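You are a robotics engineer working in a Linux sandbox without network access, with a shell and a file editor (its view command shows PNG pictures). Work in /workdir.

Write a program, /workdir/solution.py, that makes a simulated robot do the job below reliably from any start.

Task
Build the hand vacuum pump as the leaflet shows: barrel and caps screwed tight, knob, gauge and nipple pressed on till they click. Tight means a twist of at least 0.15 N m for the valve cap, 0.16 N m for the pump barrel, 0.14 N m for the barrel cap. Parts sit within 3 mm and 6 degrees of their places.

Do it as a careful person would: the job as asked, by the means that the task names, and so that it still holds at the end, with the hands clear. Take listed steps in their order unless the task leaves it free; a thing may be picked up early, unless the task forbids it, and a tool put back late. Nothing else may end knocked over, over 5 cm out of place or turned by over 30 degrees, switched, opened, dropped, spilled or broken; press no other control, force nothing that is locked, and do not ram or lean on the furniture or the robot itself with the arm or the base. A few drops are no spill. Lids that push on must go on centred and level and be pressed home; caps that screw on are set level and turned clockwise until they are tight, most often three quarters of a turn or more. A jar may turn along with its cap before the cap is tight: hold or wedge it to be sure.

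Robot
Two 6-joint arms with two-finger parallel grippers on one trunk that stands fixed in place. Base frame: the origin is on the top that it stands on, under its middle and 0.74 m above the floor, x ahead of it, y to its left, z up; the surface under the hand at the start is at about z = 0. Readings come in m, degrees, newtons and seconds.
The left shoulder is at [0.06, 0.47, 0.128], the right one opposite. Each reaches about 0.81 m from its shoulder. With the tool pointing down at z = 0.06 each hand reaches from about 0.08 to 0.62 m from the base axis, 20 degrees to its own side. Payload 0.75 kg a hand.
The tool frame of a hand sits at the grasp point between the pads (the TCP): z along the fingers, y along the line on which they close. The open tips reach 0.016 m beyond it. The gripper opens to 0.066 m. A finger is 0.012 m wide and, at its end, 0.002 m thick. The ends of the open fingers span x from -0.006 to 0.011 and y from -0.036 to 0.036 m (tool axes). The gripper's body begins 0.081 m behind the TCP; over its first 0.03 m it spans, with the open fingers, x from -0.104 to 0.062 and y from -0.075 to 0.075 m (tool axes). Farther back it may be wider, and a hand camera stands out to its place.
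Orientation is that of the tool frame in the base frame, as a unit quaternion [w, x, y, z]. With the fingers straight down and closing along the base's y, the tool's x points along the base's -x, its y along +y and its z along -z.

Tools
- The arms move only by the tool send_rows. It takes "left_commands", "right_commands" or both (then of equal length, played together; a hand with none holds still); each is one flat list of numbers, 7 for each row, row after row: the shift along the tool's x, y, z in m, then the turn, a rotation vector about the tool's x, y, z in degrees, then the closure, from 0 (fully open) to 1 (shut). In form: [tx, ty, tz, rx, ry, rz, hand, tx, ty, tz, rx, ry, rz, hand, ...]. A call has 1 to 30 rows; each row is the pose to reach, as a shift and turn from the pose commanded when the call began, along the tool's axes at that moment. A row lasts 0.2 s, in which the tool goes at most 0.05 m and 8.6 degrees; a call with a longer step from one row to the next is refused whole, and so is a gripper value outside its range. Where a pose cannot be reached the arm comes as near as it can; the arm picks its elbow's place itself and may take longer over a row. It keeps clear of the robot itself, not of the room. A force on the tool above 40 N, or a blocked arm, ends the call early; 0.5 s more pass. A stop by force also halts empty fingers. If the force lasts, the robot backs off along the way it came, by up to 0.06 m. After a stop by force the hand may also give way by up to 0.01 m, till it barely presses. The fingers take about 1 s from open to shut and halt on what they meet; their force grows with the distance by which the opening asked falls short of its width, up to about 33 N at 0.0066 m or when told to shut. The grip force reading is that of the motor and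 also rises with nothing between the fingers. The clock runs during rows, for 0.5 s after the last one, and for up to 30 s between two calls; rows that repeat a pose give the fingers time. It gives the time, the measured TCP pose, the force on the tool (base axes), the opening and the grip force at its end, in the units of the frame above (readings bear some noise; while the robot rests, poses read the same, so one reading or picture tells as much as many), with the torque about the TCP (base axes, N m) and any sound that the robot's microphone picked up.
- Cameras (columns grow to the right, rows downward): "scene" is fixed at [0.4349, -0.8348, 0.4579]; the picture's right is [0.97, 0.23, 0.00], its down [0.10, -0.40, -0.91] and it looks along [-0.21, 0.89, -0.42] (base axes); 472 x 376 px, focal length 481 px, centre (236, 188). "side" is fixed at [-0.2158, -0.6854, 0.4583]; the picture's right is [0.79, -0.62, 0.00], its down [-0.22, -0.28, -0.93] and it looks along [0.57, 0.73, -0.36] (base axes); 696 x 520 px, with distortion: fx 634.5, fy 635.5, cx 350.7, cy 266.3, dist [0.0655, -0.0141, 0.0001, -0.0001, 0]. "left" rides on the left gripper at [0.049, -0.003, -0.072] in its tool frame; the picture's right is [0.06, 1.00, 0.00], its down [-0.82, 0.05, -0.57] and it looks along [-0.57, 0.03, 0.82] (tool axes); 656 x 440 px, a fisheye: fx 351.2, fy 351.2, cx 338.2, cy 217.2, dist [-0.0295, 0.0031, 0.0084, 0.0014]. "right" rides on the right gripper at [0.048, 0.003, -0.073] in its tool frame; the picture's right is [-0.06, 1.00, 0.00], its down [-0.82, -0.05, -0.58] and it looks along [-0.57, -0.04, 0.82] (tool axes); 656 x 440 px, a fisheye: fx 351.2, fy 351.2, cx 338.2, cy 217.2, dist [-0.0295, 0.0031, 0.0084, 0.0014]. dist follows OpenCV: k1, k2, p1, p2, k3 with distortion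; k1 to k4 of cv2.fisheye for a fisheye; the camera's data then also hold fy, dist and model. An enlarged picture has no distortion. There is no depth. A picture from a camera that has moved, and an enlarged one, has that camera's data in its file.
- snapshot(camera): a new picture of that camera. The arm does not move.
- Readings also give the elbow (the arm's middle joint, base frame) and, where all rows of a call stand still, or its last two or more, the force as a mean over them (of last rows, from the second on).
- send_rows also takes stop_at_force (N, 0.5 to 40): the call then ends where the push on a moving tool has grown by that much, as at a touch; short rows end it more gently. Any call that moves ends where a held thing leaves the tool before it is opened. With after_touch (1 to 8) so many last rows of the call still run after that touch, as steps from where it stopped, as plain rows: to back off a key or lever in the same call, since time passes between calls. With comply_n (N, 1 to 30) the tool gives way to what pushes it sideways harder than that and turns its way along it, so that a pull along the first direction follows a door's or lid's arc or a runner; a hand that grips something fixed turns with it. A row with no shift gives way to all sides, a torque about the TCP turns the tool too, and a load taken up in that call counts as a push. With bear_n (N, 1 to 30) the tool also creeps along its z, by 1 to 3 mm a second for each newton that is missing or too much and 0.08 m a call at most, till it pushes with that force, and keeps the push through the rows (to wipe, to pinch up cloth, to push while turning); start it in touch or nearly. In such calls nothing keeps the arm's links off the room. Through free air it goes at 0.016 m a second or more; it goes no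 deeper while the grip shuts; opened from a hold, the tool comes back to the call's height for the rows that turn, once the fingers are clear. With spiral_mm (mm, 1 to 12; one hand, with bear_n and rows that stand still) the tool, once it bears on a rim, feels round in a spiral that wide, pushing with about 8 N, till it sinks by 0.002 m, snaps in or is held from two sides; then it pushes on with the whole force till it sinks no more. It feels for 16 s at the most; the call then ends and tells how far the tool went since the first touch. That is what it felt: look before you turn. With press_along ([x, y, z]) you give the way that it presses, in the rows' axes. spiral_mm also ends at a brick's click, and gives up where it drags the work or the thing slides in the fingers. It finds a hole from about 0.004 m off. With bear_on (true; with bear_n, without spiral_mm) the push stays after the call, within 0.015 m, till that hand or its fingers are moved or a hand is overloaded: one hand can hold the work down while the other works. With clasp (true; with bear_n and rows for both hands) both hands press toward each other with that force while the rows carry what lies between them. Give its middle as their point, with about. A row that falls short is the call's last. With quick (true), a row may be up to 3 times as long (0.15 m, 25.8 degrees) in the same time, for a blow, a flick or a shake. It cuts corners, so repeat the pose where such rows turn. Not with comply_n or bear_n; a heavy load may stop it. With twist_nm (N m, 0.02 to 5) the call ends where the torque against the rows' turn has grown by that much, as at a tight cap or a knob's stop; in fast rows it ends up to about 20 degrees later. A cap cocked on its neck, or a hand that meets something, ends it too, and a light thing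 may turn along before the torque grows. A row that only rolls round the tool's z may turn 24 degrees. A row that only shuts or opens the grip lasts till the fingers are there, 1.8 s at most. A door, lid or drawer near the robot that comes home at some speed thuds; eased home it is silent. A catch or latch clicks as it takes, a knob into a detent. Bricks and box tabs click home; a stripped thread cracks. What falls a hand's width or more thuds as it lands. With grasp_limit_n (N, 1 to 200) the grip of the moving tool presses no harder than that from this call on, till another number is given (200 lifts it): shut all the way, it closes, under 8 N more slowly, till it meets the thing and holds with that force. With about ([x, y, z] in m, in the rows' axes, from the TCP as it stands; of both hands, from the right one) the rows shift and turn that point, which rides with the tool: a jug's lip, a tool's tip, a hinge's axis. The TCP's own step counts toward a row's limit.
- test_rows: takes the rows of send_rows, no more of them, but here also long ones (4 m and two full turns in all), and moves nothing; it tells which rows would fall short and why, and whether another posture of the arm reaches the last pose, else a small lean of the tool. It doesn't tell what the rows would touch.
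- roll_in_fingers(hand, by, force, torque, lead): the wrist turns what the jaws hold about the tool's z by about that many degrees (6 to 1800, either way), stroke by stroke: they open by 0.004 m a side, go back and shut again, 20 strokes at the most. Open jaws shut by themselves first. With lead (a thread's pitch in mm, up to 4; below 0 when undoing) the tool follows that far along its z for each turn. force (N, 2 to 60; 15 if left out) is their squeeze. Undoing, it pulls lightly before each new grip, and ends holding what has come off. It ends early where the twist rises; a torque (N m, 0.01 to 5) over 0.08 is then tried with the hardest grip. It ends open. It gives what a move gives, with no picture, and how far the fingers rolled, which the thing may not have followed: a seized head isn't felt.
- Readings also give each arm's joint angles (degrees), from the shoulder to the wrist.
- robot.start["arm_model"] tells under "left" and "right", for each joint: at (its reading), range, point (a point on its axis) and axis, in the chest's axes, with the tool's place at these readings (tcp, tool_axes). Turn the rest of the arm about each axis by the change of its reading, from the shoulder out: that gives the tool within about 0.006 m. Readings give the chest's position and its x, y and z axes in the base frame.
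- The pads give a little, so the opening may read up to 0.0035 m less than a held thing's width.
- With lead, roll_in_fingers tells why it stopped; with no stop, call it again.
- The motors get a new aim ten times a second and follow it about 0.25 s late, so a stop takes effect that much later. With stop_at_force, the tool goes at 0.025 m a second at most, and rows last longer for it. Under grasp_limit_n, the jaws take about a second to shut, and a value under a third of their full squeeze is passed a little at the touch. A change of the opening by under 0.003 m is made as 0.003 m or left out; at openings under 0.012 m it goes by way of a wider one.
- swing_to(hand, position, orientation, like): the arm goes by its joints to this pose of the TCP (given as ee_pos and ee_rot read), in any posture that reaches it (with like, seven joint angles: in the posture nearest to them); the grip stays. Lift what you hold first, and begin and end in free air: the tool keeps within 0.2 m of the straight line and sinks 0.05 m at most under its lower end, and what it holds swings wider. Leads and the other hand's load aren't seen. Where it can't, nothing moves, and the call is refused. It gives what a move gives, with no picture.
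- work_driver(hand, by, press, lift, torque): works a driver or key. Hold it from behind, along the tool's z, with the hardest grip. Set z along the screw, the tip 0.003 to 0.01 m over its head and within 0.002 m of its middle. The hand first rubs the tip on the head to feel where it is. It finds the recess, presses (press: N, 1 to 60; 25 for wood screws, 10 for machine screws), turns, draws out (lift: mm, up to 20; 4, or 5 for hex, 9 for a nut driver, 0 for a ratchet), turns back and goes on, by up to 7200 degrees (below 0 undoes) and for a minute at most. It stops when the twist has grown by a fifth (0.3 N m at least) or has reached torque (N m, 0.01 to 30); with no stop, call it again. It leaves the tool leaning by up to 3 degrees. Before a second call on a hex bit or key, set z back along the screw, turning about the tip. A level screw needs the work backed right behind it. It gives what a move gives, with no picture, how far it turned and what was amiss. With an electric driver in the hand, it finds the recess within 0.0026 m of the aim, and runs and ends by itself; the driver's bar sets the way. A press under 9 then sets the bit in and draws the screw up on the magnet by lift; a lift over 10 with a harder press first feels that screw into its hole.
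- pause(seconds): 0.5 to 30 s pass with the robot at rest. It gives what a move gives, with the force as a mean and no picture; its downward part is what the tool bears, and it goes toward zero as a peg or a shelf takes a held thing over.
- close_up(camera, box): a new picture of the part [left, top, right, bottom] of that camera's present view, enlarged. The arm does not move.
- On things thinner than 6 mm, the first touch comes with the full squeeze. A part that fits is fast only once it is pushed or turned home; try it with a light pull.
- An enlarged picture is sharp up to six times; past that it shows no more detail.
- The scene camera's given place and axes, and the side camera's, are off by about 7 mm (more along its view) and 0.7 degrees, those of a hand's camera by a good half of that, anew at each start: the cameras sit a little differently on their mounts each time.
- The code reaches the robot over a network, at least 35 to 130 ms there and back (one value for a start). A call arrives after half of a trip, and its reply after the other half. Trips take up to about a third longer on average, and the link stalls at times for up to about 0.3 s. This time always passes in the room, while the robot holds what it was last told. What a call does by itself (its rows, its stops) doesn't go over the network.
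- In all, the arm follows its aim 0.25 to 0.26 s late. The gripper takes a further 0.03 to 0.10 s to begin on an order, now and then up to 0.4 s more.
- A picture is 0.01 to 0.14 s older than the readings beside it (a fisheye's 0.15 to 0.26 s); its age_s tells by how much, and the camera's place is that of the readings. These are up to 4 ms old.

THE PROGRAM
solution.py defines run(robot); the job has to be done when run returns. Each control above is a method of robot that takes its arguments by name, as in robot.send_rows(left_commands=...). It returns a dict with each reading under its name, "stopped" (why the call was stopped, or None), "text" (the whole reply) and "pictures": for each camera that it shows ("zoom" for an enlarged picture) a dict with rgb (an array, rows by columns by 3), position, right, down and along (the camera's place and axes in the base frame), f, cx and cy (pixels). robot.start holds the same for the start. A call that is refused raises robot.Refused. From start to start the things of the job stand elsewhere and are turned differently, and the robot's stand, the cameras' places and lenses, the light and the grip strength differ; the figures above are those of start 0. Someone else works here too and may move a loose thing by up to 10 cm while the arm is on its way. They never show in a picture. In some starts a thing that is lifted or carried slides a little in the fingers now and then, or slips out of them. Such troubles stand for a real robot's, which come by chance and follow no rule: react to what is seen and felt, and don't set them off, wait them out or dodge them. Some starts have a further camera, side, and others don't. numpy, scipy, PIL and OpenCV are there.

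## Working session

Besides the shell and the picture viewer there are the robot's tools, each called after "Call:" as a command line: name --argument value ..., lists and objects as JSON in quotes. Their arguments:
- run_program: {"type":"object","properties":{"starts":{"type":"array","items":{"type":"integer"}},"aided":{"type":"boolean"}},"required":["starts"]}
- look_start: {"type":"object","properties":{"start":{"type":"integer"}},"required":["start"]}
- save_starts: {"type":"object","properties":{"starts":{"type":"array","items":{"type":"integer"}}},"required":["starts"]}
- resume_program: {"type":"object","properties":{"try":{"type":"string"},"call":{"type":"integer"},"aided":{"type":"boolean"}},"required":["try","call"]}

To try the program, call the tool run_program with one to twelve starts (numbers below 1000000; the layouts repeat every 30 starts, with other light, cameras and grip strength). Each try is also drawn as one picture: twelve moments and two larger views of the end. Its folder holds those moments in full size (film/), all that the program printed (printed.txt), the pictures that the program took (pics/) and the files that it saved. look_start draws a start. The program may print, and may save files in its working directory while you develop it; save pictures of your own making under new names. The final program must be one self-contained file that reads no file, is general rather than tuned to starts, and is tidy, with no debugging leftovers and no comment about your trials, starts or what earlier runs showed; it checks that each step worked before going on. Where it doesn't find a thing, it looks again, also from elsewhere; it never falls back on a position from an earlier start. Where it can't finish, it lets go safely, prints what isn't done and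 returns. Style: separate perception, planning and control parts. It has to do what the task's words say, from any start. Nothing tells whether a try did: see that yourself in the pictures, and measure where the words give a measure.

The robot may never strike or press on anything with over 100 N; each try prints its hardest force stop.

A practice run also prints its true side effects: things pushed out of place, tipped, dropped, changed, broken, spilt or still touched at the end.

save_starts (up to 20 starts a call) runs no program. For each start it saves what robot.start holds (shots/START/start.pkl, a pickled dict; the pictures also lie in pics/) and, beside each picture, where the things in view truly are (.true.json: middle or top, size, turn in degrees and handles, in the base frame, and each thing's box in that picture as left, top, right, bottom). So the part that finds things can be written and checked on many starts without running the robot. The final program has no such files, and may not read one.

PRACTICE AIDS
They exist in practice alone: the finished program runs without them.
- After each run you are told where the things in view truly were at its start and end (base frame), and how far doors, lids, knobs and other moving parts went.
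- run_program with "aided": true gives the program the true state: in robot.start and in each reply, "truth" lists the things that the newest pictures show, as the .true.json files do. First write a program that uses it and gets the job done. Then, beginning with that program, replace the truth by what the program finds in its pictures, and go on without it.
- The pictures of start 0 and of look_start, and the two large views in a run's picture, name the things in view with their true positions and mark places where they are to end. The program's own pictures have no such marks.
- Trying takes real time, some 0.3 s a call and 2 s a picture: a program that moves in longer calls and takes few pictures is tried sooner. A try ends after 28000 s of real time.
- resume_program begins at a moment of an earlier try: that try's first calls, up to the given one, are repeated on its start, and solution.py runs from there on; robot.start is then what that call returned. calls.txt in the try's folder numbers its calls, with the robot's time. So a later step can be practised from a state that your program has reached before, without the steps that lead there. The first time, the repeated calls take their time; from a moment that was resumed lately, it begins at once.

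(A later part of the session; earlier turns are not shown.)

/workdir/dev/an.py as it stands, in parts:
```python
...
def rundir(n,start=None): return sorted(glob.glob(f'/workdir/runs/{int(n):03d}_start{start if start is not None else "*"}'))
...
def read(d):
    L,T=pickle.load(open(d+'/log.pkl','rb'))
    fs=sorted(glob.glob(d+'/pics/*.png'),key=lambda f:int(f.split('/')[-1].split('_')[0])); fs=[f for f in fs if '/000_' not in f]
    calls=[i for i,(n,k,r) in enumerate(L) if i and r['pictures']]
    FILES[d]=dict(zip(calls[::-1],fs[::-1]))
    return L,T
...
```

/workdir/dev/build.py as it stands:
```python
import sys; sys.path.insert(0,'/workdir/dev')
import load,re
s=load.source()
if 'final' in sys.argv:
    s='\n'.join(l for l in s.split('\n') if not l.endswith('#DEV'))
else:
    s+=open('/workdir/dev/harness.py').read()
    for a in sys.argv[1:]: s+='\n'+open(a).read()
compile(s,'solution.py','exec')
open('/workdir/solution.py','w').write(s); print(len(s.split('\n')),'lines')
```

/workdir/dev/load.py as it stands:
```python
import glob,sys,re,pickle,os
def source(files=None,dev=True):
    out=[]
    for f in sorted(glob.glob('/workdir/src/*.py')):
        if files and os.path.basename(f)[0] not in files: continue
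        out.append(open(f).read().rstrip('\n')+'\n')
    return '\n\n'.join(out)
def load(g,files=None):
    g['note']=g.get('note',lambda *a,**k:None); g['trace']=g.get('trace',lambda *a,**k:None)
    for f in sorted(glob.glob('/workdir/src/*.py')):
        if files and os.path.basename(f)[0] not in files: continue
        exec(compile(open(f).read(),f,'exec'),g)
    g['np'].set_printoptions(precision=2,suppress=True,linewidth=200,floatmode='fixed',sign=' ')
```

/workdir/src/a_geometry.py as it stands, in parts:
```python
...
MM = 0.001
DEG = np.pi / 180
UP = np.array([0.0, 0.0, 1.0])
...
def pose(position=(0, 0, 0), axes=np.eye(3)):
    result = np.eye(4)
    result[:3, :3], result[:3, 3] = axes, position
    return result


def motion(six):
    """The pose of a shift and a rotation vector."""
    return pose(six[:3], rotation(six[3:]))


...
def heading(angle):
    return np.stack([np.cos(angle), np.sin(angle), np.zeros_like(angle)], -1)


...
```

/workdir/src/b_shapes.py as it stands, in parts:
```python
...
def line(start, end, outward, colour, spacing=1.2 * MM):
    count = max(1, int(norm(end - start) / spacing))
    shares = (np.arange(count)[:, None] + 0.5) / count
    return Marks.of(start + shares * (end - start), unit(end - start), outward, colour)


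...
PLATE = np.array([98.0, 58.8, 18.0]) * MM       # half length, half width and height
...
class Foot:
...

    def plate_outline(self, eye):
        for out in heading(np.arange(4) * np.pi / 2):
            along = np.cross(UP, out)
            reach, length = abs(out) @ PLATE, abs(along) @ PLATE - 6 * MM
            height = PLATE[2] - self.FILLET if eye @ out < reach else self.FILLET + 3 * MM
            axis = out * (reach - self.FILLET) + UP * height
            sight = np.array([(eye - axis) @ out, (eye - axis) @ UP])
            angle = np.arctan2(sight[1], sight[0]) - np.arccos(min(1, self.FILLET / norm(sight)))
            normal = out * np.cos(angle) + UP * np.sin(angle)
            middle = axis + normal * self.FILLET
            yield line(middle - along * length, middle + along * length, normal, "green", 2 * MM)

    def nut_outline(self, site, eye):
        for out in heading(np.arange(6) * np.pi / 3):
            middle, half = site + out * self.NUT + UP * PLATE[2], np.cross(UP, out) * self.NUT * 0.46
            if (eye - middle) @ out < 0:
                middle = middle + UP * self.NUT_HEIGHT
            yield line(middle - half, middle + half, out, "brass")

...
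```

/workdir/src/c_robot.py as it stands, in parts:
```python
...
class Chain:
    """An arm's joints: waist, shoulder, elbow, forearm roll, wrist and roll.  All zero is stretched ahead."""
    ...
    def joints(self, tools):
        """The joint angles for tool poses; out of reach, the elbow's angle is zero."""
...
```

View /workdir/dev/img/a.png

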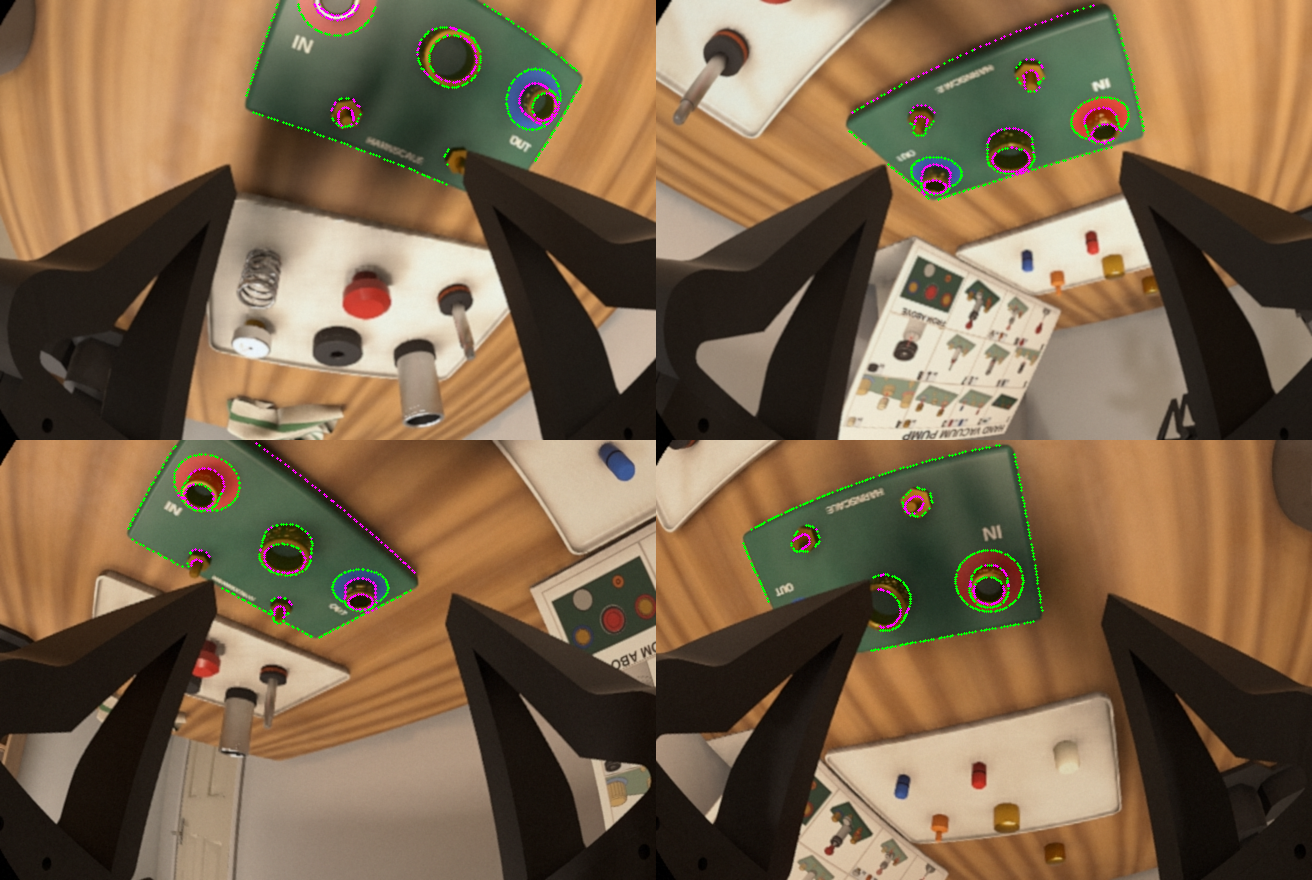

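```bash
cd /workdir; python3 - <<'E'
s=open('src/b_shapes.py').read()
a=s.index("    def plate_outline"); b=s.index("    def nut_outline")
s=s[:a]+'''    def plate_outline(self, eye):
        """The rounded top edges that the eye looks over; the sides that face it fade into their shadows."""
        for out in heading(np.arange(4) * np.pi / 2):
            along = np.cross(UP, out)
            reach, length = abs(out) @ PLATE, abs(along) @ PLATE - 6 * MM
            axis = out * (reach - self.FILLET) + UP * (PLATE[2] - self.FILLET)
            sight = np.array([(eye - axis) @ out, (eye - axis) @ UP])
            angle = np.arctan2(sight[1], sight[0]) - np.arccos(min(1, self.FILLET / norm(sight)))
            normal = out * np.cos(angle) + UP * np.sin(angle)
            middle = axis + normal * self.FILLET
            if angle > 0:
                yield line(middle - along * length, middle + along * length, normal, "green", 2 * MM)

'''+s[b:]
open('src/b_shapes.py','w').write(s)
s=open('src/g_job.py').read()
s=s.replace('0.55','0.4')
open('src/g_job.py','w').write(s)
E
python3 dev/build.py
```

```text
1020 lines
```

Call:
run_program --starts '[30,33,35,37,41,44,46,49,52,54,56,58]' --aided true

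```text
start 30: the program ran to its end; ended at 92 s after 48 calls; force stops 0; side effects: none; picture: runs/022_start30/film.png
truly, at the start (base frame, m): pump foot middle [0.449, -0.039, 0.018], turned 88.0 degrees; air filter middle [0.261, 0.16, 0.017], turned -91.0 degrees; inlet valve middle [0.349, 0.157, 0.017], turned -91.0 degrees; outlet valve middle [0.437, 0.155, 0.017], turned -91.0 degrees; piston spring middle [0.27, -0.232, 0.025], turned -90.0 degrees; piston middle [0.446, -0.232, 0.041], turned -90.0 degrees; valve cap middle [0.303, 0.365, 0.015], turned 157.0 degrees; valve cap middle [0.351, 0.253, 0.019], turned -91.0 degrees; pump barrel middle [0.446, -0.328, 0.049], turned -90.0 degrees; barrel cap middle [0.358, -0.328, 0.014], turned -90.0 degrees; pump knob middle [0.358, -0.232, 0.021], turned -90.0 degrees; vacuum gauge middle [0.27, -0.328, 0.019], turned -90.0 degrees; hose nipple middle [0.439, 0.251, 0.021], turned -91.0 degrees; pump valve tray middle [0.362, 0.205, 0.006], turned -91.0 degrees; pump barrel tray middle [0.37, -0.28, 0.006], turned -90.0 degrees; hand pump leaflet middle [0.627, 0.26, 0.133], turned -90.0 degrees
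truly, at the end (base frame, m): pump foot middle [0.449, -0.039, 0.018], turned 88.0 degrees; air filter middle [0.261, 0.16, 0.017], turned -91.0 degrees; inlet valve middle [0.349, 0.157, 0.017], turned -91.0 degrees; outlet valve middle [0.437, 0.155, 0.017], turned -91.0 degrees; piston spring middle [0.27, -0.232, 0.025], turned -90.0 degrees; piston middle [0.446, -0.232, 0.041], turned -90.0 degrees; valve cap middle [0.303, 0.365, 0.015], turned 157.0 degrees; valve cap middle [0.351, 0.253, 0.019], turned -91.0 degrees; pump barrel middle [0.446, -0.328, 0.049], turned -90.0 degrees; barrel cap middle [0.358, -0.328, 0.014], turned -90.0 degrees; pump knob middle [0.358, -0.232, 0.021], turned -90.0 degrees; vacuum gauge middle [0.27, -0.328, 0.019], turned -90.0 degrees; hose nipple middle [0.439, 0.251, 0.021], turned -91.0 degrees; dishcloth middle [0.322, -0.621, 0.018], its own corners [[0.313, -0.533, 0.003], [0.255, -0.656, 0.001], [0.365, -0.716, 0.001], [0.408, -0.507, 0.001]], 29% lying open; pump barrel tray middle [0.37, -0.28, 0.006], turned -90.0 degrees; pump valve tray middle [0.362, 0.205, 0.006], turned -91.0 degrees

start 33: the program ran to its end; ended at 94 s after 49 calls; force stops 0; side effects: none; picture: runs/022_start33/film.png
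truly, at the start (base frame, m): pump foot middle [0.284, 0.041, 0.018], turned -53.0 degrees; air filter middle [0.22, 0.242, 0.017], turned -90.0 degrees; inlet valve middle [0.308, 0.242, 0.017], turned -90.0 degrees; outlet valve middle [0.396, 0.242, 0.017], turned -90.0 degrees; piston spring middle [0.22, -0.182, 0.025], turned -90.0 degrees; piston middle [0.396, -0.182, 0.041], turned -90.0 degrees; valve cap middle [0.124, 0.286, 0.015], turned 42.0 degrees; valve cap middle [0.308, 0.338, 0.019], turned -90.0 degrees; pump barrel middle [0.396, -0.278, 0.049], turned -90.0 degrees; barrel cap middle [0.308, -0.278, 0.014], turned -90.0 degrees; pump knob middle [0.308, -0.182, 0.021], turned -90.0 degrees; vacuum gauge middle [0.22, -0.278, 0.019], turned -90.0 degrees; hose nipple middle [0.396, 0.338, 0.021], turned -90.0 degrees; pump valve tray middle [0.32, 0.29, 0.006], turned -90.0 degrees; pump barrel tray middle [0.32, -0.23, 0.006], turned -90.0 degrees; hand pump leaflet middle [0.577, 0.31, 0.133], turned -90.0 degrees
truly, at the end (base frame, m): pump foot middle [0.284, 0.041, 0.018], turned -53.0 degrees; air filter middle [0.22, 0.242, 0.017], turned -90.0 degrees; inlet valve middle [0.308, 0.242, 0.017], turned -90.0 degrees; outlet valve middle [0.396, 0.242, 0.017], turned -90.0 degrees; piston spring middle [0.22, -0.182, 0.025], turned -90.0 degrees; piston middle [0.396, -0.182, 0.041], turned -90.0 degrees; valve cap middle [0.124, 0.286, 0.015], turned 42.0 degrees; valve cap middle [0.308, 0.338, 0.019], turned -90.0 degrees; pump barrel middle [0.396, -0.278, 0.049], turned -90.0 degrees; barrel cap middle [0.308, -0.278, 0.014], turned -90.0 degrees; pump knob middle [0.308, -0.182, 0.021], turned -90.0 degrees; vacuum gauge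 middle [0.22, -0.278, 0.019], turned -90.0 degrees; hose nipple middle [0.396, 0.338, 0.021], turned -90.0 degrees; dishcloth middle [0.272, -0.571, 0.018], its own corners [[0.263, -0.483, 0.003], [0.205, -0.606, 0.001], [0.315, -0.666, 0.001], [0.358, -0.457, 0.001]], 29% lying open; pump valve tray middle [0.32, 0.29, 0.006], turned -90.0 degrees; hand pump leaflet middle [0.577, 0.31, 0.133], turned -90.0 degrees

start 35: the program ran to its end; ended at 92 s after 49 calls; force stops 0; side effects: none; picture: runs/022_start35/film.png
truly, at the start (base frame, m): pump foot middle [0.329, 0.06, 0.018], turned 146.0 degrees; air filter middle [0.27, 0.292, 0.017], turned -90.0 degrees; inlet valve middle [0.358, 0.292, 0.017], turned -90.0 degrees; outlet valve middle [0.446, 0.292, 0.017], turned -90.0 degrees; piston spring middle [0.27, -0.132, 0.025], turned -90.0 degrees; piston middle [0.446, -0.132, 0.041], turned -90.0 degrees; valve cap middle [0.309, 0.387, 0.019], turned 168.0 degrees; valve cap middle [0.358, 0.388, 0.019], turned -90.0 degrees; pump barrel middle [0.446, -0.228, 0.049], turned -90.0 degrees; barrel cap middle [0.358, -0.228, 0.014], turned -90.0 degrees; pump knob middle [0.358, -0.132, 0.021], turned -90.0 degrees; vacuum gauge middle [0.27, -0.228, 0.019], turned -90.0 degrees; hose nipple middle [0.446, 0.388, 0.021], turned -90.0 degrees; pump valve tray middle [0.37, 0.34, 0.006], turned -90.0 degrees; pump barrel tray middle [0.37, -0.18, 0.006], turned -90.0 degrees; hand pump leaflet middle [0.627, 0.36, 0.133], turned -90.0 degrees
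truly, at the end (base frame, m): pump foot middle [0.329, 0.06, 0.018], turned 146.0 degrees; air filter middle [0.27, 0.292, 0.017], turned -90.0 degrees; inlet valve middle [0.358, 0.292, 0.017], turned -90.0 degrees; outlet valve middle [0.446, 0.292, 0.017], turned -90.0 degrees; piston spring middle [0.27, -0.132, 0.025], turned -90.0 degrees; piston middle [0.446, -0.132, 0.041], turned -90.0 degrees; valve cap middle [0.309, 0.387, 0.019], turned 168.0 degrees; valve cap middle [0.358, 0.388, 0.019], turned -90.0 degrees; pump barrel middle [0.446, -0.228, 0.049], turned -90.0 degrees; barrel cap middle [0.358, -0.228, 0.014], turned -90.0 degrees; pump knob middle [0.358, -0.132, 0.021], turned -90.0 degrees; vacuum gauge middle [0.27, -0.228, 0.019], turned -90.0 degrees; hose nipple middle [0.446, 0.388, 0.021], turned -90.0 degrees; dishcloth middle [0.322, -0.521, 0.018], its own corners [[0.313, -0.433, 0.003], [0.255, -0.556, 0.001], [0.365, -0.616, 0.001], [0.408, -0.407, 0.001]], 29% lying open; pump valve tray middle [0.37, 0.34, 0.006], turned -90.0 degrees; hand pump leaflet middle [0.627, 0.36, 0.133], turned -90.0 degrees

start 37: the program ran to its end; ended at 91 s after 49 calls; force stops 0; side effects: none; picture: runs/022_start37/film.png
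truly, at the start (base frame, m): pump foot middle [0.375, -0.079, 0.018], turned -96.0 degrees; air filter middle [0.27, 0.142, 0.017], turned -90.0 degrees; inlet valve middle [0.358, 0.142, 0.017], turned -90.0 degrees; outlet valve middle [0.446, 0.142, 0.017], turned -90.0 degrees; piston spring middle [0.27, -0.282, 0.025], turned -90.0 degrees; piston middle [0.446, -0.282, 0.041], turned -90.0 degrees; valve cap middle [0.241, 0.265, 0.019], turned -83.0 degrees; valve cap middle [0.358, 0.238, 0.019], turned -90.0 degrees; pump barrel middle [0.446, -0.378, 0.049], turned -90.0 degrees; barrel cap middle [0.358, -0.378, 0.014], turned -90.0 degrees; pump knob middle [0.358, -0.282, 0.021], turned -90.0 degrees; vacuum gauge middle [0.27, -0.378, 0.019], turned -90.0 degrees; hose nipple middle [0.446, 0.238, 0.021], turned -90.0 degrees; pump valve tray middle [0.37, 0.19, 0.006], turned -90.0 degrees; pump barrel tray middle [0.37, -0.33, 0.006], turned -90.0 degrees; hand pump leaflet middle [0.627, 0.21, 0.133], turned -90.0 degrees
truly, at the end (base frame, m): pump foot middle [0.375, -0.079, 0.018], turned -96.0 degrees; air filter middle [0.27, 0.142, 0.017], turned -90.0 degrees; inlet valve middle [0.358, 0.142, 0.017], turned -90.0 degrees; outlet valve middle [0.446, 0.142, 0.017], turned -90.0 degrees; piston spring middle [0.27, -0.282, 0.025], turned -90.0 degrees; piston middle [0.446, -0.282, 0.041], turned -90.0 degrees; valve cap middle [0.241, 0.265, 0.019], turned -83.0 degrees; valve cap middle [0.358, 0.238, 0.019], turned -90.0 degrees; pump barrel middle [0.446, -0.378, 0.049], turned -90.0 degrees; barrel cap middle [0.358, -0.378, 0.014], turned -90.0 degrees; pump knob middle [0.358, -0.282, 0.021], turned -90.0 degrees; vacuum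 gauge middle [0.27, -0.378, 0.019], turned -90.0 degrees; hose nipple middle [0.446, 0.238, 0.021], turned -90.0 degrees; dishcloth middle [0.322, -0.671, 0.018], its own corners [[0.313, -0.583, 0.003], [0.255, -0.706, 0.001], [0.365, -0.766, 0.001], [0.408, -0.557, 0.001]], 29% lying open; pump barrel tray middle [0.37, -0.33, 0.006], turned -90.0 degrees; pump valve tray middle [0.37, 0.19, 0.006], turned -90.0 degrees

start 41: the program ran to its end; ended at 94 s after 49 calls; force stops 0; side effects: none; picture: runs/022_start41/film.png
truly, at the start (base frame, m): pump foot middle [0.351, 0.094, 0.018], turned -60.0 degrees; air filter middle [0.27, 0.292, 0.017], turned -90.0 degrees; inlet valve middle [0.358, 0.292, 0.017], turned -90.0 degrees; outlet valve middle [0.446, 0.292, 0.017], turned -90.0 degrees; piston spring middle [0.27, -0.132, 0.025], turned -90.0 degrees; piston middle [0.446, -0.132, 0.041], turned -90.0 degrees; valve cap middle [0.294, 0.418, 0.019], turned 45.0 degrees; valve cap middle [0.358, 0.388, 0.019], turned -90.0 degrees; pump barrel middle [0.446, -0.228, 0.049], turned -90.0 degrees; barrel cap middle [0.358, -0.228, 0.014], turned -90.0 degrees; pump knob middle [0.358, -0.132, 0.021], turned -90.0 degrees; vacuum gauge middle [0.27, -0.228, 0.019], turned -90.0 degrees; hose nipple middle [0.446, 0.388, 0.021], turned -90.0 degrees; dishcloth middle [0.322, -0.521, 0.018], its own corners [[0.313, -0.433, 0.003], [0.255, -0.556, 0.001], [0.365, -0.616, 0.001], [0.408, -0.407, 0.001]], 29% lying open; pump valve tray middle [0.37, 0.34, 0.006], turned -90.0 degrees; hand pump leaflet middle [0.627, 0.36, 0.133], turned -90.0 degrees
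truly, at the end (base frame, m): pump foot middle [0.351, 0.094, 0.018], turned -60.0 degrees; air filter middle [0.27, 0.292, 0.017], turned -90.0 degrees; inlet valve middle [0.358, 0.292, 0.017], turned -90.0 degrees; outlet valve middle [0.446, 0.292, 0.017], turned -90.0 degrees; piston spring middle [0.27, -0.132, 0.025], turned -90.0 degrees; piston middle [0.446, -0.132, 0.041], turned -90.0 degrees; valve cap middle [0.294, 0.418, 0.019], turned 45.0 degrees; valve cap middle [0.358, 0.388, 0.019], turned -90.0 degrees; pump barrel middle [0.446, -0.228, 0.049], turned -90.0 degrees; barrel cap middle [0.358, -0.228, 0.014], turned -90.0 degrees; pump knob middle [0.358, -0.132, 0.021], turned -90.0 degrees; vacuum gauge middle [0.27, -0.228, 0.019], turned -90.0 degrees; hose nipple middle [0.446, 0.388, 0.021], turned -90.0 degrees; dishcloth middle [0.322, -0.521, 0.018], its own corners [[0.313, -0.433, 0.003], [0.255, -0.556, 0.001], [0.365, -0.616, 0.001], [0.408, -0.407, 0.001]], 29% lying open; pump valve tray middle [0.37, 0.34, 0.006], turned -90.0 degrees; hand pump leaflet middle [0.627, 0.36, 0.133], turned -90.0 degrees

start 44: the program ran to its end; ended at 91 s after 49 calls; force stops 0; side effects: none; picture: runs/022_start44/film.png
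truly, at the start (base frame, m): pump foot middle [0.348, 0.085, 0.018], turned 87.0 degrees; air filter middle [0.25, 0.265, 0.017], turned -89.0 degrees; inlet valve middle [0.338, 0.266, 0.017], turned -89.0 degrees; outlet valve middle [0.426, 0.267, 0.017], turned -89.0 degrees; piston spring middle [0.27, -0.132, 0.025], turned -90.0 degrees; piston middle [0.446, -0.132, 0.041], turned -90.0 degrees; valve cap middle [0.283, 0.498, 0.015], turned 25.0 degrees; valve cap middle [0.337, 0.362, 0.019], turned -89.0 degrees; pump barrel middle [0.446, -0.228, 0.049], turned -90.0 degrees; barrel cap middle [0.358, -0.228, 0.014], turned -90.0 degrees; pump knob middle [0.358, -0.132, 0.021], turned -90.0 degrees; vacuum gauge middle [0.27, -0.228, 0.019], turned -90.0 degrees; hose nipple middle [0.425, 0.363, 0.021], turned -89.0 degrees; dishcloth middle [0.322, -0.521, 0.018], its own corners [[0.313, -0.433, 0.003], [0.255, -0.556, 0.001], [0.365, -0.616, 0.001], [0.408, -0.407, 0.001]], 29% lying open; pump valve tray middle [0.35, 0.314, 0.006], turned -89.0 degrees; pump barrel tray middle [0.37, -0.18, 0.006], turned -90.0 degrees
truly, at the end (base frame, m): pump foot middle [0.348, 0.085, 0.018], turned 87.0 degrees; air filter middle [0.25, 0.265, 0.017], turned -89.0 degrees; inlet valve middle [0.338, 0.266, 0.017], turned -89.0 degrees; outlet valve middle [0.426, 0.267, 0.017], turned -89.0 degrees; piston spring middle [0.27, -0.132, 0.025], turned -90.0 degrees; piston middle [0.446, -0.132, 0.041], turned -90.0 degrees; valve cap middle [0.283, 0.498, 0.015], turned 25.0 degrees; valve cap middle [0.337, 0.362, 0.019], turned -89.0 degrees; pump barrel middle [0.446, -0.228, 0.049], turned -90.0 degrees; barrel cap middle [0.358, -0.228, 0.014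], turned -90.0 degrees; pump knob middle [0.358, -0.132, 0.021], turned -90.0 degrees; vacuum gauge middle [0.27, -0.228, 0.019], turned -90.0 degrees; hose nipple middle [0.425, 0.363, 0.021], turned -89.0 degrees; dishcloth middle [0.322, -0.521, 0.018], its own corners [[0.313, -0.433, 0.003], [0.255, -0.556, 0.001], [0.365, -0.616, 0.001], [0.408, -0.407, 0.001]], 29% lying open; pump valve tray middle [0.35, 0.314, 0.006], turned -89.0 degrees; hand pump leaflet middle [0.625, 0.372, 0.133], turned -89.0 degrees

start 46: the program ran to its end; ended at 89 s after 49 calls; force stops 0; side effects: none; picture: runs/022_start46/film.png
truly, at the start (base frame, m): pump foot middle [0.346, 0.08, 0.018], turned -89.0 degrees; air filter middle [0.27, 0.292, 0.017], turned -90.0 degrees; inlet valve middle [0.358, 0.292, 0.017], turned -90.0 degrees; outlet valve middle [0.446, 0.292, 0.017], turned -90.0 degrees; piston spring middle [0.27, -0.132, 0.025], turned -90.0 degrees; piston middle [0.446, -0.132, 0.041], turned -90.0 degrees; valve cap middle [0.309, 0.372, 0.019], turned -19.0 degrees; valve cap middle [0.358, 0.388, 0.019], turned -90.0 degrees; pump barrel middle [0.446, -0.228, 0.049], turned -90.0 degrees; barrel cap middle [0.358, -0.228, 0.014], turned -90.0 degrees; pump knob middle [0.358, -0.132, 0.021], turned -90.0 degrees; vacuum gauge middle [0.27, -0.228, 0.019], turned -90.0 degrees; hose nipple middle [0.446, 0.388, 0.021], turned -90.0 degrees; pump barrel tray middle [0.37, -0.18, 0.006], turned -90.0 degrees; pump valve tray middle [0.37, 0.34, 0.006], turned -90.0 degrees; hand pump leaflet middle [0.627, 0.36, 0.133], turned -90.0 degrees
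truly, at the end (base frame, m): pump foot middle [0.346, 0.08, 0.018], turned -89.0 degrees; air filter middle [0.27, 0.292, 0.017], turned -90.0 degrees; inlet valve middle [0.358, 0.292, 0.017], turned -90.0 degrees; outlet valve middle [0.446, 0.292, 0.017], turned -90.0 degrees; piston spring middle [0.27, -0.132, 0.025], turned -90.0 degrees; piston middle [0.446, -0.132, 0.041], turned -90.0 degrees; valve cap middle [0.309, 0.372, 0.019], turned -19.0 degrees; valve cap middle [0.358, 0.388, 0.019], turned -90.0 degrees; pump barrel middle [0.446, -0.228, 0.049], turned -90.0 degrees; barrel cap middle [0.358, -0.228, 0.014], turned -90.0 degrees; pump knob middle [0.358, -0.132, 0.021], turned -90.0 degrees; vacuum gauge middle [0.27, -0.228, 0.019], turned -90.0 degrees; hose nipple middle [0.446, 0.388, 0.021], turned -90.0 degrees; dishcloth middle [0.323, -0.52, 0.018], its own corners [[0.313, -0.433, 0.003], [0.255, -0.556, 0.001], [0.365, -0.616, 0.001], [0.408, -0.406, 0.001]], 29% lying open; pump valve tray middle [0.37, 0.34, 0.006], turned -90.0 degrees; hand pump leaflet middle [0.627, 0.36, 0.133], turned -90.0 degrees

start 49: the program ran to its end; ended at 93 s after 49 calls; force stops 0; side effects: none; picture: runs/022_start49/film.png
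truly, at the start (base frame, m): pump foot middle [0.314, -0.115, 0.018], turned -76.0 degrees; air filter middle [0.263, 0.088, 0.017], turned -91.0 degrees; inlet valve middle [0.351, 0.086, 0.017], turned -91.0 degrees; outlet valve middle [0.439, 0.085, 0.017], turned -91.0 degrees; piston spring middle [0.27, -0.332, 0.025], turned -90.0 degrees; piston middle [0.446, -0.332, 0.041], turned -90.0 degrees; valve cap middle [0.14, 0.135, 0.015], turned 13.0 degrees; valve cap middle [0.352, 0.182, 0.019], turned -91.0 degrees; pump barrel middle [0.446, -0.428, 0.049], turned -90.0 degrees; barrel cap middle [0.358, -0.428, 0.014], turned -90.0 degrees; pump knob middle [0.358, -0.332, 0.021], turned -90.0 degrees; vacuum gauge middle [0.27, -0.428, 0.019], turned -90.0 degrees; hose nipple middle [0.44, 0.181, 0.021], turned -91.0 degrees; pump valve tray middle [0.364, 0.134, 0.006], turned -91.0 degrees; hand pump leaflet middle [0.631, 0.158, 0.133], turned -90.0 degrees; pump barrel tray middle [0.37, -0.38, 0.006], turned -90.0 degrees
truly, at the end (base frame, m): pump foot middle [0.314, -0.115, 0.018], turned -76.0 degrees; air filter middle [0.263, 0.088, 0.017], turned -91.0 degrees; inlet valve middle [0.351, 0.086, 0.017], turned -91.0 degrees; outlet valve middle [0.439, 0.085, 0.017], turned -91.0 degrees; piston spring middle [0.27, -0.332, 0.025], turned -90.0 degrees; piston middle [0.446, -0.332, 0.041], turned -90.0 degrees; valve cap middle [0.14, 0.135, 0.015], turned 13.0 degrees; valve cap middle [0.352, 0.182, 0.019], turned -91.0 degrees; pump barrel middle [0.446, -0.428, 0.049], turned -90.0 degrees; barrel cap middle [0.358, -0.428, 0.014], turned -90.0 degrees; pump knob middle [0.358, -0.332, 0.021], turned -90.0 degrees; vacuum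 gauge middle [0.27, -0.428, 0.019], turned -90.0 degrees; hose nipple middle [0.44, 0.181, 0.021], turned -91.0 degrees; pump barrel tray middle [0.37, -0.38, 0.006], turned -90.0 degrees; dishcloth middle [0.322, -0.721, 0.018], its own corners [[0.313, -0.633, 0.003], [0.255, -0.756, 0.001], [0.365, -0.816, 0.001], [0.408, -0.607, 0.001]], 29% lying open; pump valve tray middle [0.364, 0.134, 0.006], turned -91.0 degrees

start 52: the program ran to its end; ended at 93 s after 49 calls; force stops 0; side effects: none; picture: runs/022_start52/film.png
truly, at the start (base frame, m): pump foot middle [0.404, -0.12, 0.018], turned -108.0 degrees; air filter middle [0.27, 0.092, 0.017], turned -90.0 degrees; inlet valve middle [0.358, 0.092, 0.017], turned -90.0 degrees; outlet valve middle [0.446, 0.092, 0.017], turned -90.0 degrees; piston spring middle [0.27, -0.332, 0.025], turned -90.0 degrees; piston middle [0.446, -0.332, 0.041], turned -90.0 degrees; valve cap middle [0.275, 0.216, 0.019], turned 100.0 degrees; valve cap middle [0.358, 0.188, 0.019], turned -90.0 degrees; pump barrel middle [0.446, -0.428, 0.049], turned -90.0 degrees; barrel cap middle [0.358, -0.428, 0.014], turned -90.0 degrees; pump knob middle [0.358, -0.332, 0.021], turned -90.0 degrees; vacuum gauge middle [0.27, -0.428, 0.019], turned -90.0 degrees; hose nipple middle [0.446, 0.188, 0.021], turned -90.0 degrees; pump valve tray middle [0.37, 0.14, 0.006], turned -90.0 degrees; hand pump leaflet middle [0.627, 0.16, 0.133], turned -90.0 degrees; pump barrel tray middle [0.37, -0.38, 0.006], turned -90.0 degrees
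truly, at the end (base frame, m): pump foot middle [0.404, -0.12, 0.018], turned -108.0 degrees; air filter middle [0.27, 0.092, 0.017], turned -90.0 degrees; inlet valve middle [0.358, 0.092, 0.017], turned -90.0 degrees; outlet valve middle [0.446, 0.092, 0.017], turned -90.0 degrees; piston spring middle [0.27, -0.332, 0.025], turned -90.0 degrees; piston middle [0.446, -0.332, 0.041], turned -90.0 degrees; valve cap middle [0.275, 0.216, 0.019], turned 100.0 degrees; valve cap middle [0.358, 0.188, 0.019], turned -90.0 degrees; pump barrel middle [0.446, -0.428, 0.049], turned -90.0 degrees; barrel cap middle [0.358, -0.428, 0.014], turned -90.0 degrees; pump knob middle [0.358, -0.332, 0.021], turned -90.0 degrees; vacuum gauge middle [0.27, -0.428, 0.019], turned -90.0 degrees; hose nipple middle [0.446, 0.188, 0.021], turned -90.0 degrees; dishcloth middle [0.322, -0.721, 0.018], its own corners [[0.313, -0.633, 0.003], [0.255, -0.756, 0.001], [0.365, -0.816, 0.001], [0.408, -0.607, 0.001]], 29% lying open; pump barrel tray middle [0.37, -0.38, 0.006], turned -90.0 degrees; pump valve tray middle [0.37, 0.14, 0.006], turned -90.0 degrees

start 54: the program ran to its end; ended at 87 s after 47 calls; force stops 0; side effects: none; picture: runs/022_start54/film.png
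truly, at the start (base frame, m): pump foot middle [0.401, -0.051, 0.018], turned -88.0 degrees; air filter middle [0.22, 0.192, 0.017], turned -90.0 degrees; inlet valve middle [0.308, 0.192, 0.017], turned -90.0 degrees; outlet valve middle [0.396, 0.192, 0.017], turned -90.0 degrees; piston spring middle [0.212, -0.239, 0.025], turned -89.0 degrees; piston middle [0.388, -0.237, 0.041], turned -89.0 degrees; valve cap middle [0.225, 0.243, 0.019], turned 60.0 degrees; valve cap middle [0.308, 0.288, 0.019], turned -90.0 degrees; pump barrel middle [0.389, -0.333, 0.049], turned -89.0 degrees; barrel cap middle [0.301, -0.334, 0.014], turned -89.0 degrees; pump knob middle [0.3, -0.238, 0.021], turned -89.0 degrees; vacuum gauge middle [0.213, -0.335, 0.019], turned -89.0 degrees; hose nipple middle [0.396, 0.288, 0.021], turned -90.0 degrees; pump valve tray middle [0.32, 0.24, 0.006], turned -90.0 degrees; pump barrel tray middle [0.313, -0.286, 0.006], turned -89.0 degrees; hand pump leaflet middle [0.577, 0.26, 0.133], turned -90.0 degrees
truly, at the end (base frame, m): pump foot middle [0.401, -0.051, 0.018], turned -88.0 degrees; air filter middle [0.22, 0.192, 0.017], turned -90.0 degrees; inlet valve middle [0.308, 0.192, 0.017], turned -90.0 degrees; outlet valve middle [0.396, 0.192, 0.017], turned -90.0 degrees; piston spring middle [0.212, -0.239, 0.025], turned -89.0 degrees; piston middle [0.388, -0.237, 0.041], turned -89.0 degrees; valve cap middle [0.225, 0.243, 0.019], turned 60.0 degrees; valve cap middle [0.308, 0.288, 0.019], turned -90.0 degrees; pump barrel middle [0.389, -0.333, 0.049], turned -89.0 degrees; barrel cap middle [0.301, -0.334, 0.014], turned -89.0 degrees; pump knob middle [0.3, -0.238, 0.021], turned -89.0 degrees; vacuum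 gauge middle [0.213, -0.335, 0.019], turned -89.0 degrees; hose nipple middle [0.396, 0.288, 0.021], turned -90.0 degrees; dishcloth middle [0.273, -0.62, 0.018], its own corners [[0.263, -0.533, 0.003], [0.205, -0.656, 0.001], [0.315, -0.716, 0.001], [0.358, -0.506, 0.001]], 29% lying open; pump barrel tray middle [0.313, -0.286, 0.006], turned -89.0 degrees; pump valve tray middle [0.32, 0.24, 0.006], turned -90.0 degrees

start 56: the program ran to its end; ended at 92 s after 49 calls; force stops 0; side effects: none; picture: runs/022_start56/film.png
truly, at the start (base frame, m): pump foot middle [0.376, -0.064, 0.018], turned -104.0 degrees; air filter middle [0.22, 0.142, 0.017], turned -90.0 degrees; inlet valve middle [0.308, 0.142, 0.017], turned -90.0 degrees; outlet valve middle [0.396, 0.142, 0.017], turned -90.0 degrees; piston spring middle [0.22, -0.282, 0.025], turned -90.0 degrees; piston middle [0.396, -0.282, 0.041], turned -90.0 degrees; valve cap middle [0.123, 0.195, 0.015], turned 169.0 degrees; valve cap middle [0.308, 0.238, 0.019], turned -90.0 degrees; pump barrel middle [0.396, -0.378, 0.049], turned -90.0 degrees; barrel cap middle [0.308, -0.378, 0.014], turned -90.0 degrees; pump knob middle [0.308, -0.282, 0.021], turned -90.0 degrees; vacuum gauge middle [0.22, -0.378, 0.019], turned -90.0 degrees; hose nipple middle [0.396, 0.238, 0.021], turned -90.0 degrees; pump valve tray middle [0.32, 0.19, 0.006], turned -90.0 degrees; pump barrel tray middle [0.32, -0.33, 0.006], turned -90.0 degrees; hand pump leaflet middle [0.577, 0.21, 0.133], turned -90.0 degrees
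truly, at the end (base frame, m): pump foot middle [0.376, -0.064, 0.018], turned -104.0 degrees; air filter middle [0.22, 0.142, 0.017], turned -90.0 degrees; inlet valve middle [0.308, 0.142, 0.017], turned -90.0 degrees; outlet valve middle [0.396, 0.142, 0.017], turned -90.0 degrees; piston spring middle [0.22, -0.282, 0.025], turned -90.0 degrees; piston middle [0.396, -0.282, 0.041], turned -90.0 degrees; valve cap middle [0.123, 0.195, 0.015], turned 169.0 degrees; valve cap middle [0.308, 0.238, 0.019], turned -90.0 degrees; pump barrel middle [0.396, -0.378, 0.049], turned -90.0 degrees; barrel cap middle [0.308, -0.378, 0.014], turned -90.0 degrees; pump knob middle [0.308, -0.282, 0.021], turned -90.0 degrees; vacuum gauge middle [0.22, -0.378, 0.019], turned -90.0 degrees; hose nipple middle [0.396, 0.238, 0.021], turned -90.0 degrees; dishcloth middle [0.272, -0.671, 0.018], its own corners [[0.263, -0.583, 0.003], [0.205, -0.706, 0.001], [0.315, -0.766, 0.001], [0.358, -0.557, 0.001]], 29% lying open; pump barrel tray middle [0.32, -0.33, 0.006], turned -90.0 degrees; pump valve tray middle [0.32, 0.19, 0.006], turned -90.0 degrees

start 58: the program ran to its end; ended at 92 s after 49 calls; force stops 0; side effects: none; picture: runs/022_start58/film.png
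truly, at the start (base frame, m): pump foot middle [0.274, -0.054, 0.018], turned 55.0 degrees; air filter middle [0.199, 0.156, 0.017], turned -94.0 degrees; inlet valve middle [0.287, 0.149, 0.017], turned -94.0 degrees; outlet valve middle [0.374, 0.143, 0.017], turned -94.0 degrees; piston spring middle [0.216, -0.285, 0.025], turned -89.0 degrees; piston middle [0.392, -0.283, 0.041], turned -89.0 degrees; valve cap middle [0.128, 0.197, 0.015], turned -89.0 degrees; valve cap middle [0.294, 0.245, 0.019], turned -94.0 degrees; pump barrel middle [0.393, -0.379, 0.049], turned -89.0 degrees; barrel cap middle [0.305, -0.38, 0.014], turned -89.0 degrees; pump knob middle [0.304, -0.284, 0.021], turned -89.0 degrees; vacuum gauge middle [0.217, -0.381, 0.019], turned -89.0 degrees; hose nipple middle [0.381, 0.239, 0.021], turned -94.0 degrees; pump valve tray middle [0.302, 0.196, 0.006], turned -94.0 degrees; pump barrel tray middle [0.316, -0.332, 0.006], turned -89.0 degrees; hand pump leaflet middle [0.579, 0.216, 0.133], turned -89.0 degrees
truly, at the end (base frame, m): pump foot middle [0.274, -0.054, 0.018], turned 55.0 degrees; air filter middle [0.199, 0.156, 0.017], turned -94.0 degrees; inlet valve middle [0.287, 0.149, 0.017], turned -94.0 degrees; outlet valve middle [0.374, 0.143, 0.017], turned -94.0 degrees; piston spring middle [0.216, -0.285, 0.025], turned -89.0 degrees; piston middle [0.392, -0.283, 0.041], turned -89.0 degrees; valve cap middle [0.128, 0.197, 0.015], turned -89.0 degrees; valve cap middle [0.294, 0.245, 0.019], turned -94.0 degrees; pump barrel middle [0.393, -0.379, 0.049], turned -89.0 degrees; barrel cap middle [0.305, -0.38, 0.014], turned -89.0 degrees; pump knob middle [0.304, -0.284, 0.021], turned -89.0 degrees;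 vacuum gauge middle [0.217, -0.381, 0.019], turned -89.0 degrees; hose nipple middle [0.381, 0.239, 0.021], turned -94.0 degrees; dishcloth middle [0.273, -0.67, 0.018], its own corners [[0.263, -0.583, 0.003], [0.205, -0.706, 0.001], [0.315, -0.766, 0.001], [0.358, -0.556, 0.001]], 29% lying open; pump barrel tray middle [0.316, -0.332, 0.006], turned -89.0 degrees; pump valve tray middle [0.302, 0.196, 0.006], turned -94.0 degrees
```

```bash
cd /workdir; ls runs | tail -12 | tr '\n' ' '; for d in $(ls -d runs/* | tail -12); do echo $d; grep -E "state|lookout|Error|END|>>" $d/notes.txt | cut -c1-200; done
```

```text
022_start30 022_start33 022_start35 022_start37 022_start41 022_start44 022_start46 022_start49 022_start52 022_start54 022_start56 022_start58 runs/022_start30
[24] state right [ 0.05  0.34 -0.23 -3.30 -1.52  0.59] [ 6.12  0.92 -3.95] [ 0.16 -0.00  0.02] sd [ 0.30  0.32  0.66] foot [462.80 -47.83] 87.12181643075131
[47] state left [-0.61  0.20 -0.36  3.07  1.15 -3.07] [ 3.88 -4.67 -5.05] [ 0.02  0.30 -0.08] sd [ 0.30  0.32  0.80] foot [450.97 -35.60] 88.59274233618116
[48] END real 75 s, cpu 5 s, sim 92.2
runs/022_start33
[24] state right [ 0.09  0.55 -0.57 -0.80 -2.68 -4.08] [ 0.83  3.59 -3.33] [-0.50  0.21 -0.10] sd [ 0.25  0.33  0.63] foot [ 297.87   40.31] -53.611268727109426
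[48] state left [ 0.21 -0.15  0.05  1.04 -0.32  1.50] [-4.24 -2.46 10.52] [ 0.06 -0.09  0.04] sd [ 0.32  0.37  0.66] foot [ 289.55   44.24] -52.67492138012697
[49] END real 80 s, cpu 6 s, sim 94.1
runs/022_start35
[24] state right [-0.02  0.25 -0.29 -1.47 -0.64 -0.50] [ 1.46  2.15  2.14] [-0.06  0.21 -0.01] sd [ 0.25  0.29  0.60] foot [ 335.97   57.20] 145.2472777219429
[48] state left [ 1.37  0.37 -0.77 -2.81  1.91 -1.24] [ 2.39  5.95  3.09] [ 0.47  0.23 -0.03] sd [ 0.28  0.35  0.69] foot [ 329.12   59.65] 146.07762663422096
[49] END real 77 s, cpu 4 s, sim 92.1
runs/022_start37
[24] state right [-0.14  0.85 -0.63 -5.00 -1.43  0.90] [-1.24  0.79  1.30] [-0.25  0.45  0.02] sd [ 0.27  0.36  0.65] foot [393.08 -92.54] -97.79426365824744
[48] state left [-0.10  0.04  0.34  0.46 -1.29  2.78] [-5.20  4.60 -1.29] [-0.14  0.19  0.07] sd [ 0.33  0.35  0.78] foot [378.98 -79.30] -95.84082424993328
[49] END real 77 s, cpu 5 s, sim 91.0
runs/022_start41
[24] state right [-0.03  0.10 -0.18  1.02 -0.07  0.25] [ 0.92  2.10 -5.21] [ 0.12  0.38  0.01] sd [ 0.30  0.31  0.69] foot [ 348.61   95.92] -59.69717170580739
[48] state left [ 0.77 -0.23  0.53 -1.04  1.12  2.11] [ 2.64 -5.84 -0.89] [-0.03  0.02  0.05] sd [ 0.27  0.30  0.62] foot [ 349.34   94.77] -59.73481052391248
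[49] END real 76 s, cpu 5 s, sim 94.2
runs/022_start44
[24] state right [-0.11  0.74 -0.54 -1.42  2.38  2.35] [-2.94 -1.64  1.07] [ 0.16 -0.54  0.06] sd [ 0.29  0.33  0.84] foot [ 347.38   83.03] 86.04869676166238
[48] state left [-1.11  0.37 -0.33  1.09 -2.10 -1.08] [-0.42 -1.36 -1.65] [ 0.12 -0.00 -0.03] sd [ 0.29  0.32  0.64] foot [ 352.01   78.61] 85.68272989073215
[49] END real 74 s, cpu 4 s, sim 90.9
runs/022_start46
[24] state right [-0.08  1.20 -1.20 -2.99  1.31 -0.49] [ 0.97  2.77 -1.40] [ 0.06 -0.33 -0.01] sd [ 0.28  0.33  0.75] foot [ 354.79   75.16] -89.99782784510013
[48] state left [ 1.89 -0.44  0.70 -5.37 -0.96 -1.94] [-0.47 -0.69  1.08] [ 0.31  0.05 -0.05] sd [ 0.28  0.34  0.64] foot [ 348.94   77.38] -89.29540935058569
[49] END real 78 s, cpu 4 s, sim 88.6
runs/022_start49
[24] state right [ 0.15  0.03  0.03  0.73 -0.10 -3.13] [-4.16  2.02  2.06] [-0.23  0.05 -0.08] sd [ 0.28  0.33  0.54] foot [ 311.49 -111.78] -75.17630404770577
[48] state left [ 1.01 -0.42  0.21 -3.16 -0.66  0.34] [ 2.55 -0.57  3.09] [ 0.45  0.28  0.01] sd [ 0.30  0.33  0.76] foot [ 316.76 -116.05] -75.54683286299719
[49] send_rows >> the left upper arm leant on something, up to 38 N | hardest press of base, trunk or arm so far: 35 N | stops so far: 1 | stopped in row 15 (left hand): the arm was blocked (upper arm
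[49] END real 81 s, cpu 4 s, sim 92.6
runs/022_start52
[24] state right [ 0.09  0.40 -0.44  2.15  0.69 -2.38] [-0.19  1.37 -4.72] [-0.10 -0.04 -0.06] sd [ 0.28  0.34  0.71] foot [ 398.23 -114.01] -106.75545780852468
[48] state left [ 0.68 -0.16  0.31 -1.70  0.45  2.73] [ 1.95 -0.49  5.04] [ 0.36  0.05  0.07] sd [ 0.36  0.35  0.77] foot [ 403.38 -120.02] -107.32923481906933
[49] END real 80 s, cpu 5 s, sim 92.9
runs/022_start54
[24] state right [-0.07  0.60 -0.84 -0.22  1.50  0.26] [ 0.09  2.88  2.16] [-0.50  0.02  0.01] sd [ 0.26  0.35  0.63] foot [400.12 -52.50] -87.7395213029916
[46] no lookout 135 0
[46] state left [-1.63  0.59 -0.89  3.41 -0.54 -2.14] [-5.42 -1.33 -2.11] [ 0.31 -0.29 -0.05] sd [ 0.34  0.32  0.82] foot [400.91 -52.73] -87.94822125682215
[47] END real 74 s, cpu 4 s, sim 87.2
runs/022_start56
[24] state right [ 0.22  0.46 -0.49  1.50  0.57 -2.51] [-3.10 -2.03 -3.56] [ 0.02  0.18 -0.06] sd [ 0.28  0.36  0.71] foot [370.64 -57.77] -102.82585866755609
[48] state left [-0.27 -0.01  0.68  0.27 -2.54  3.70] [-5.93 -4.28 -0.46] [ 0.24 -0.04  0.09] sd [ 0.29  0.29  0.76] foot [380.46 -65.62] -104.00181343333556
[49] END real 81 s, cpu 5 s, sim 92.2
runs/022_start58
[24] state right [-0.09 -0.49  0.26  2.92 -2.57 -4.70] [ 5.57  1.07 -4.56] [-0.11  0.42 -0.12] sd [ 0.31  0.39  0.64] foot [274.82 -47.74] 56.33844920240063
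[48] state left [-1.40  0.72 -0.16  4.27 -2.78 -2.42] [-2.01  1.08  6.35] [ 0.09  0.05 -0.06] sd [ 0.29  0.33  0.67] foot [282.93 -52.13] 55.41387997275676
[49] END real 80 s, cpu 5 s, sim 92.0
```

```bash
cd /workdir; tail -6 runs/022_start49/notes.txt | cut -c1-700; cat runs/022_start49/printed.txt; cd dev; cat > t3.py <<'E'
from an import *
d=rundir(22,49)[0]; L,T=read(d)
for i in(45,47,49): print(L[i][2]['left_joint angles'],L[i][2]['left_ee_pos'],L[i][2]['left_elbow'],L[i][2]['stopped'])
K=Chain(L[0][2],'left'); r=L[47][2]; w,x,y,z=r['left_ee_rot']; T0=pose(r['left_ee_pos'],Rotation.from_quat([x,y,z,w]).as_matrix())
rows=np.reshape(L[49][1]['left_commands'],(-1,7))
for row in rows: P=T0@motion(np.r_[row[:3],row[3:6]*DEG]); print(P[:3,3],K.joints(P)/DEG)
E
python3 t3.py; ls ../runs/022_start49/film
```

```text
[47] move left [ 103.95   20.39  250.00] 14 [ 0.28 -1.96 -5.57]
[48] foot left support 0.62 n 600 miss [-0.53  1.70 -0.86] [ 0.21  0.26  0.26] surprise 7
[48] state left [ 1.01 -0.42  0.21 -3.16 -0.66  0.34] [ 2.55 -0.57  3.09] [ 0.45  0.28  0.01] sd [ 0.30  0.33  0.76] foot [ 316.76 -116.05] -75.54683286299719
[49] send_rows >> the left upper arm leant on something, up to 38 N | hardest press of base, trunk or arm so far: 35 N | stops so far: 1 | stopped in row 15 (left hand): the arm was blocked (upper arm on something outside); the commanded pose is now the measured one
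[49] move left [ 310.00  529.80  240.00] 25 [ -91.78 -226.98   -6.97]
[49] END real 81 s, cpu 4 s, sim 92.6
[91.1, 34.4, 0.0, 55.4, -14.7, 88.2, 74.5] [0.101, -0.0565, 0.1501] [0.056, 0.2511, 0.3418] None
[85.5, 21.0, 0.0, 58.3, -3.3, 102.1, 135.3] [0.107, 0.0192, 0.2429] [0.073, 0.3071, 0.3871] None
[46.7, -22.9, 0.0, 112.0, -2.0, 93.4, 59.6] [0.2227, 0.3082, 0.2326] [0.0171, 0.515, 0.428] stopped in row 15 (left hand): the arm was blocked (upper arm on something outside); the commanded pose is now the measured one
[ 0.12  0.04  0.24] [ -83.88  -63.15   55.15    3.71   99.08 -129.62]
[ 0.13  0.06  0.24] [ -82.37  -67.57   61.49    3.72   97.10 -123.95]
[ 0.14  0.09  0.24] [ -80.69  -71.68   67.10    3.73   95.55 -118.27]
[ 0.14  0.11  0.24] [ -78.85  -75.57   72.14    3.56   94.35 -112.59]
[ 0.15  0.13  0.24] [ -76.80  -79.26   76.69    3.54   93.45 -106.91]
[ 0.16  0.15  0.24] [ -74.53  -82.79   80.82    3.54   92.81 -101.23]
[ 0.17  0.17  0.24] [-71.99 -86.17  84.55   3.53  92.40 -95.55]
[ 0.18  0.19  0.24] [-69.17 -89.39  87.94   3.52  92.21 -89.86]
[ 0.19  0.22  0.24] [-66.01 -92.45  90.97   3.51  92.19 -84.17]
[ 0.19  0.24  0.24] [-62.49 -95.32  93.68   3.49  92.52 -78.48]
[ 0.20  0.26  0.24] [-58.56 -97.98  96.06   3.48  92.78 -72.79]
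[ 0.21  0.28  0.24] [ -54.21 -100.40   98.11    3.46   93.11  -67.10]
[ 0.22  0.30  0.24] [ -49.40 -102.52   99.83    3.44   93.49  -61.41]
[ 0.23  0.32  0.24] [ -44.16 -104.32  101.22    3.42   93.86  -55.71]
[ 0.23  0.35  0.24] [ -38.51 -105.72  102.29    3.41   94.19  -50.01]
[ 0.24  0.37  0.24] [ -32.53 -106.71  103.01    3.39   94.43  -44.29]
[ 0.25  0.39  0.24] [ -26.32 -107.23  103.40    3.37   94.54  -38.58]
[ 0.26  0.41  0.24] [ -20.02 -107.27  103.45    3.35   94.32  -32.85]
[ 0.27  0.43  0.24] [ -13.78 -105.58  102.32    3.33   94.15  -27.10]
[ 0.28  0.45  0.24] [  -7.75 -104.68  101.69    3.31   93.86  -21.36]
[ 0.29  0.47  0.24] [  -2.04 -103.33  100.72    3.29   93.48  -15.62]
[ 0.29  0.49  0.24] [   3.27 -101.60   99.42    3.28   93.04   -9.87]
[ 0.30  0.52  0.24] [  8.14 -99.53  97.80   3.26  92.59  -4.13]
[ 0.31  0.54  0.24] [ 12.57 -97.16  95.84   3.27  92.18   1.61]
[ 0.31  0.54  0.24] [ 12.23 -97.78  96.26   3.35  92.28   1.39]
00_0s.png
01_8s.png
02_24s.png
03_30s.png
04_37s.png
05_44s.png
06_58s.png
07_64s.png
08_71s.png
09_79s.png
10_93s.png
11_93s.png
```

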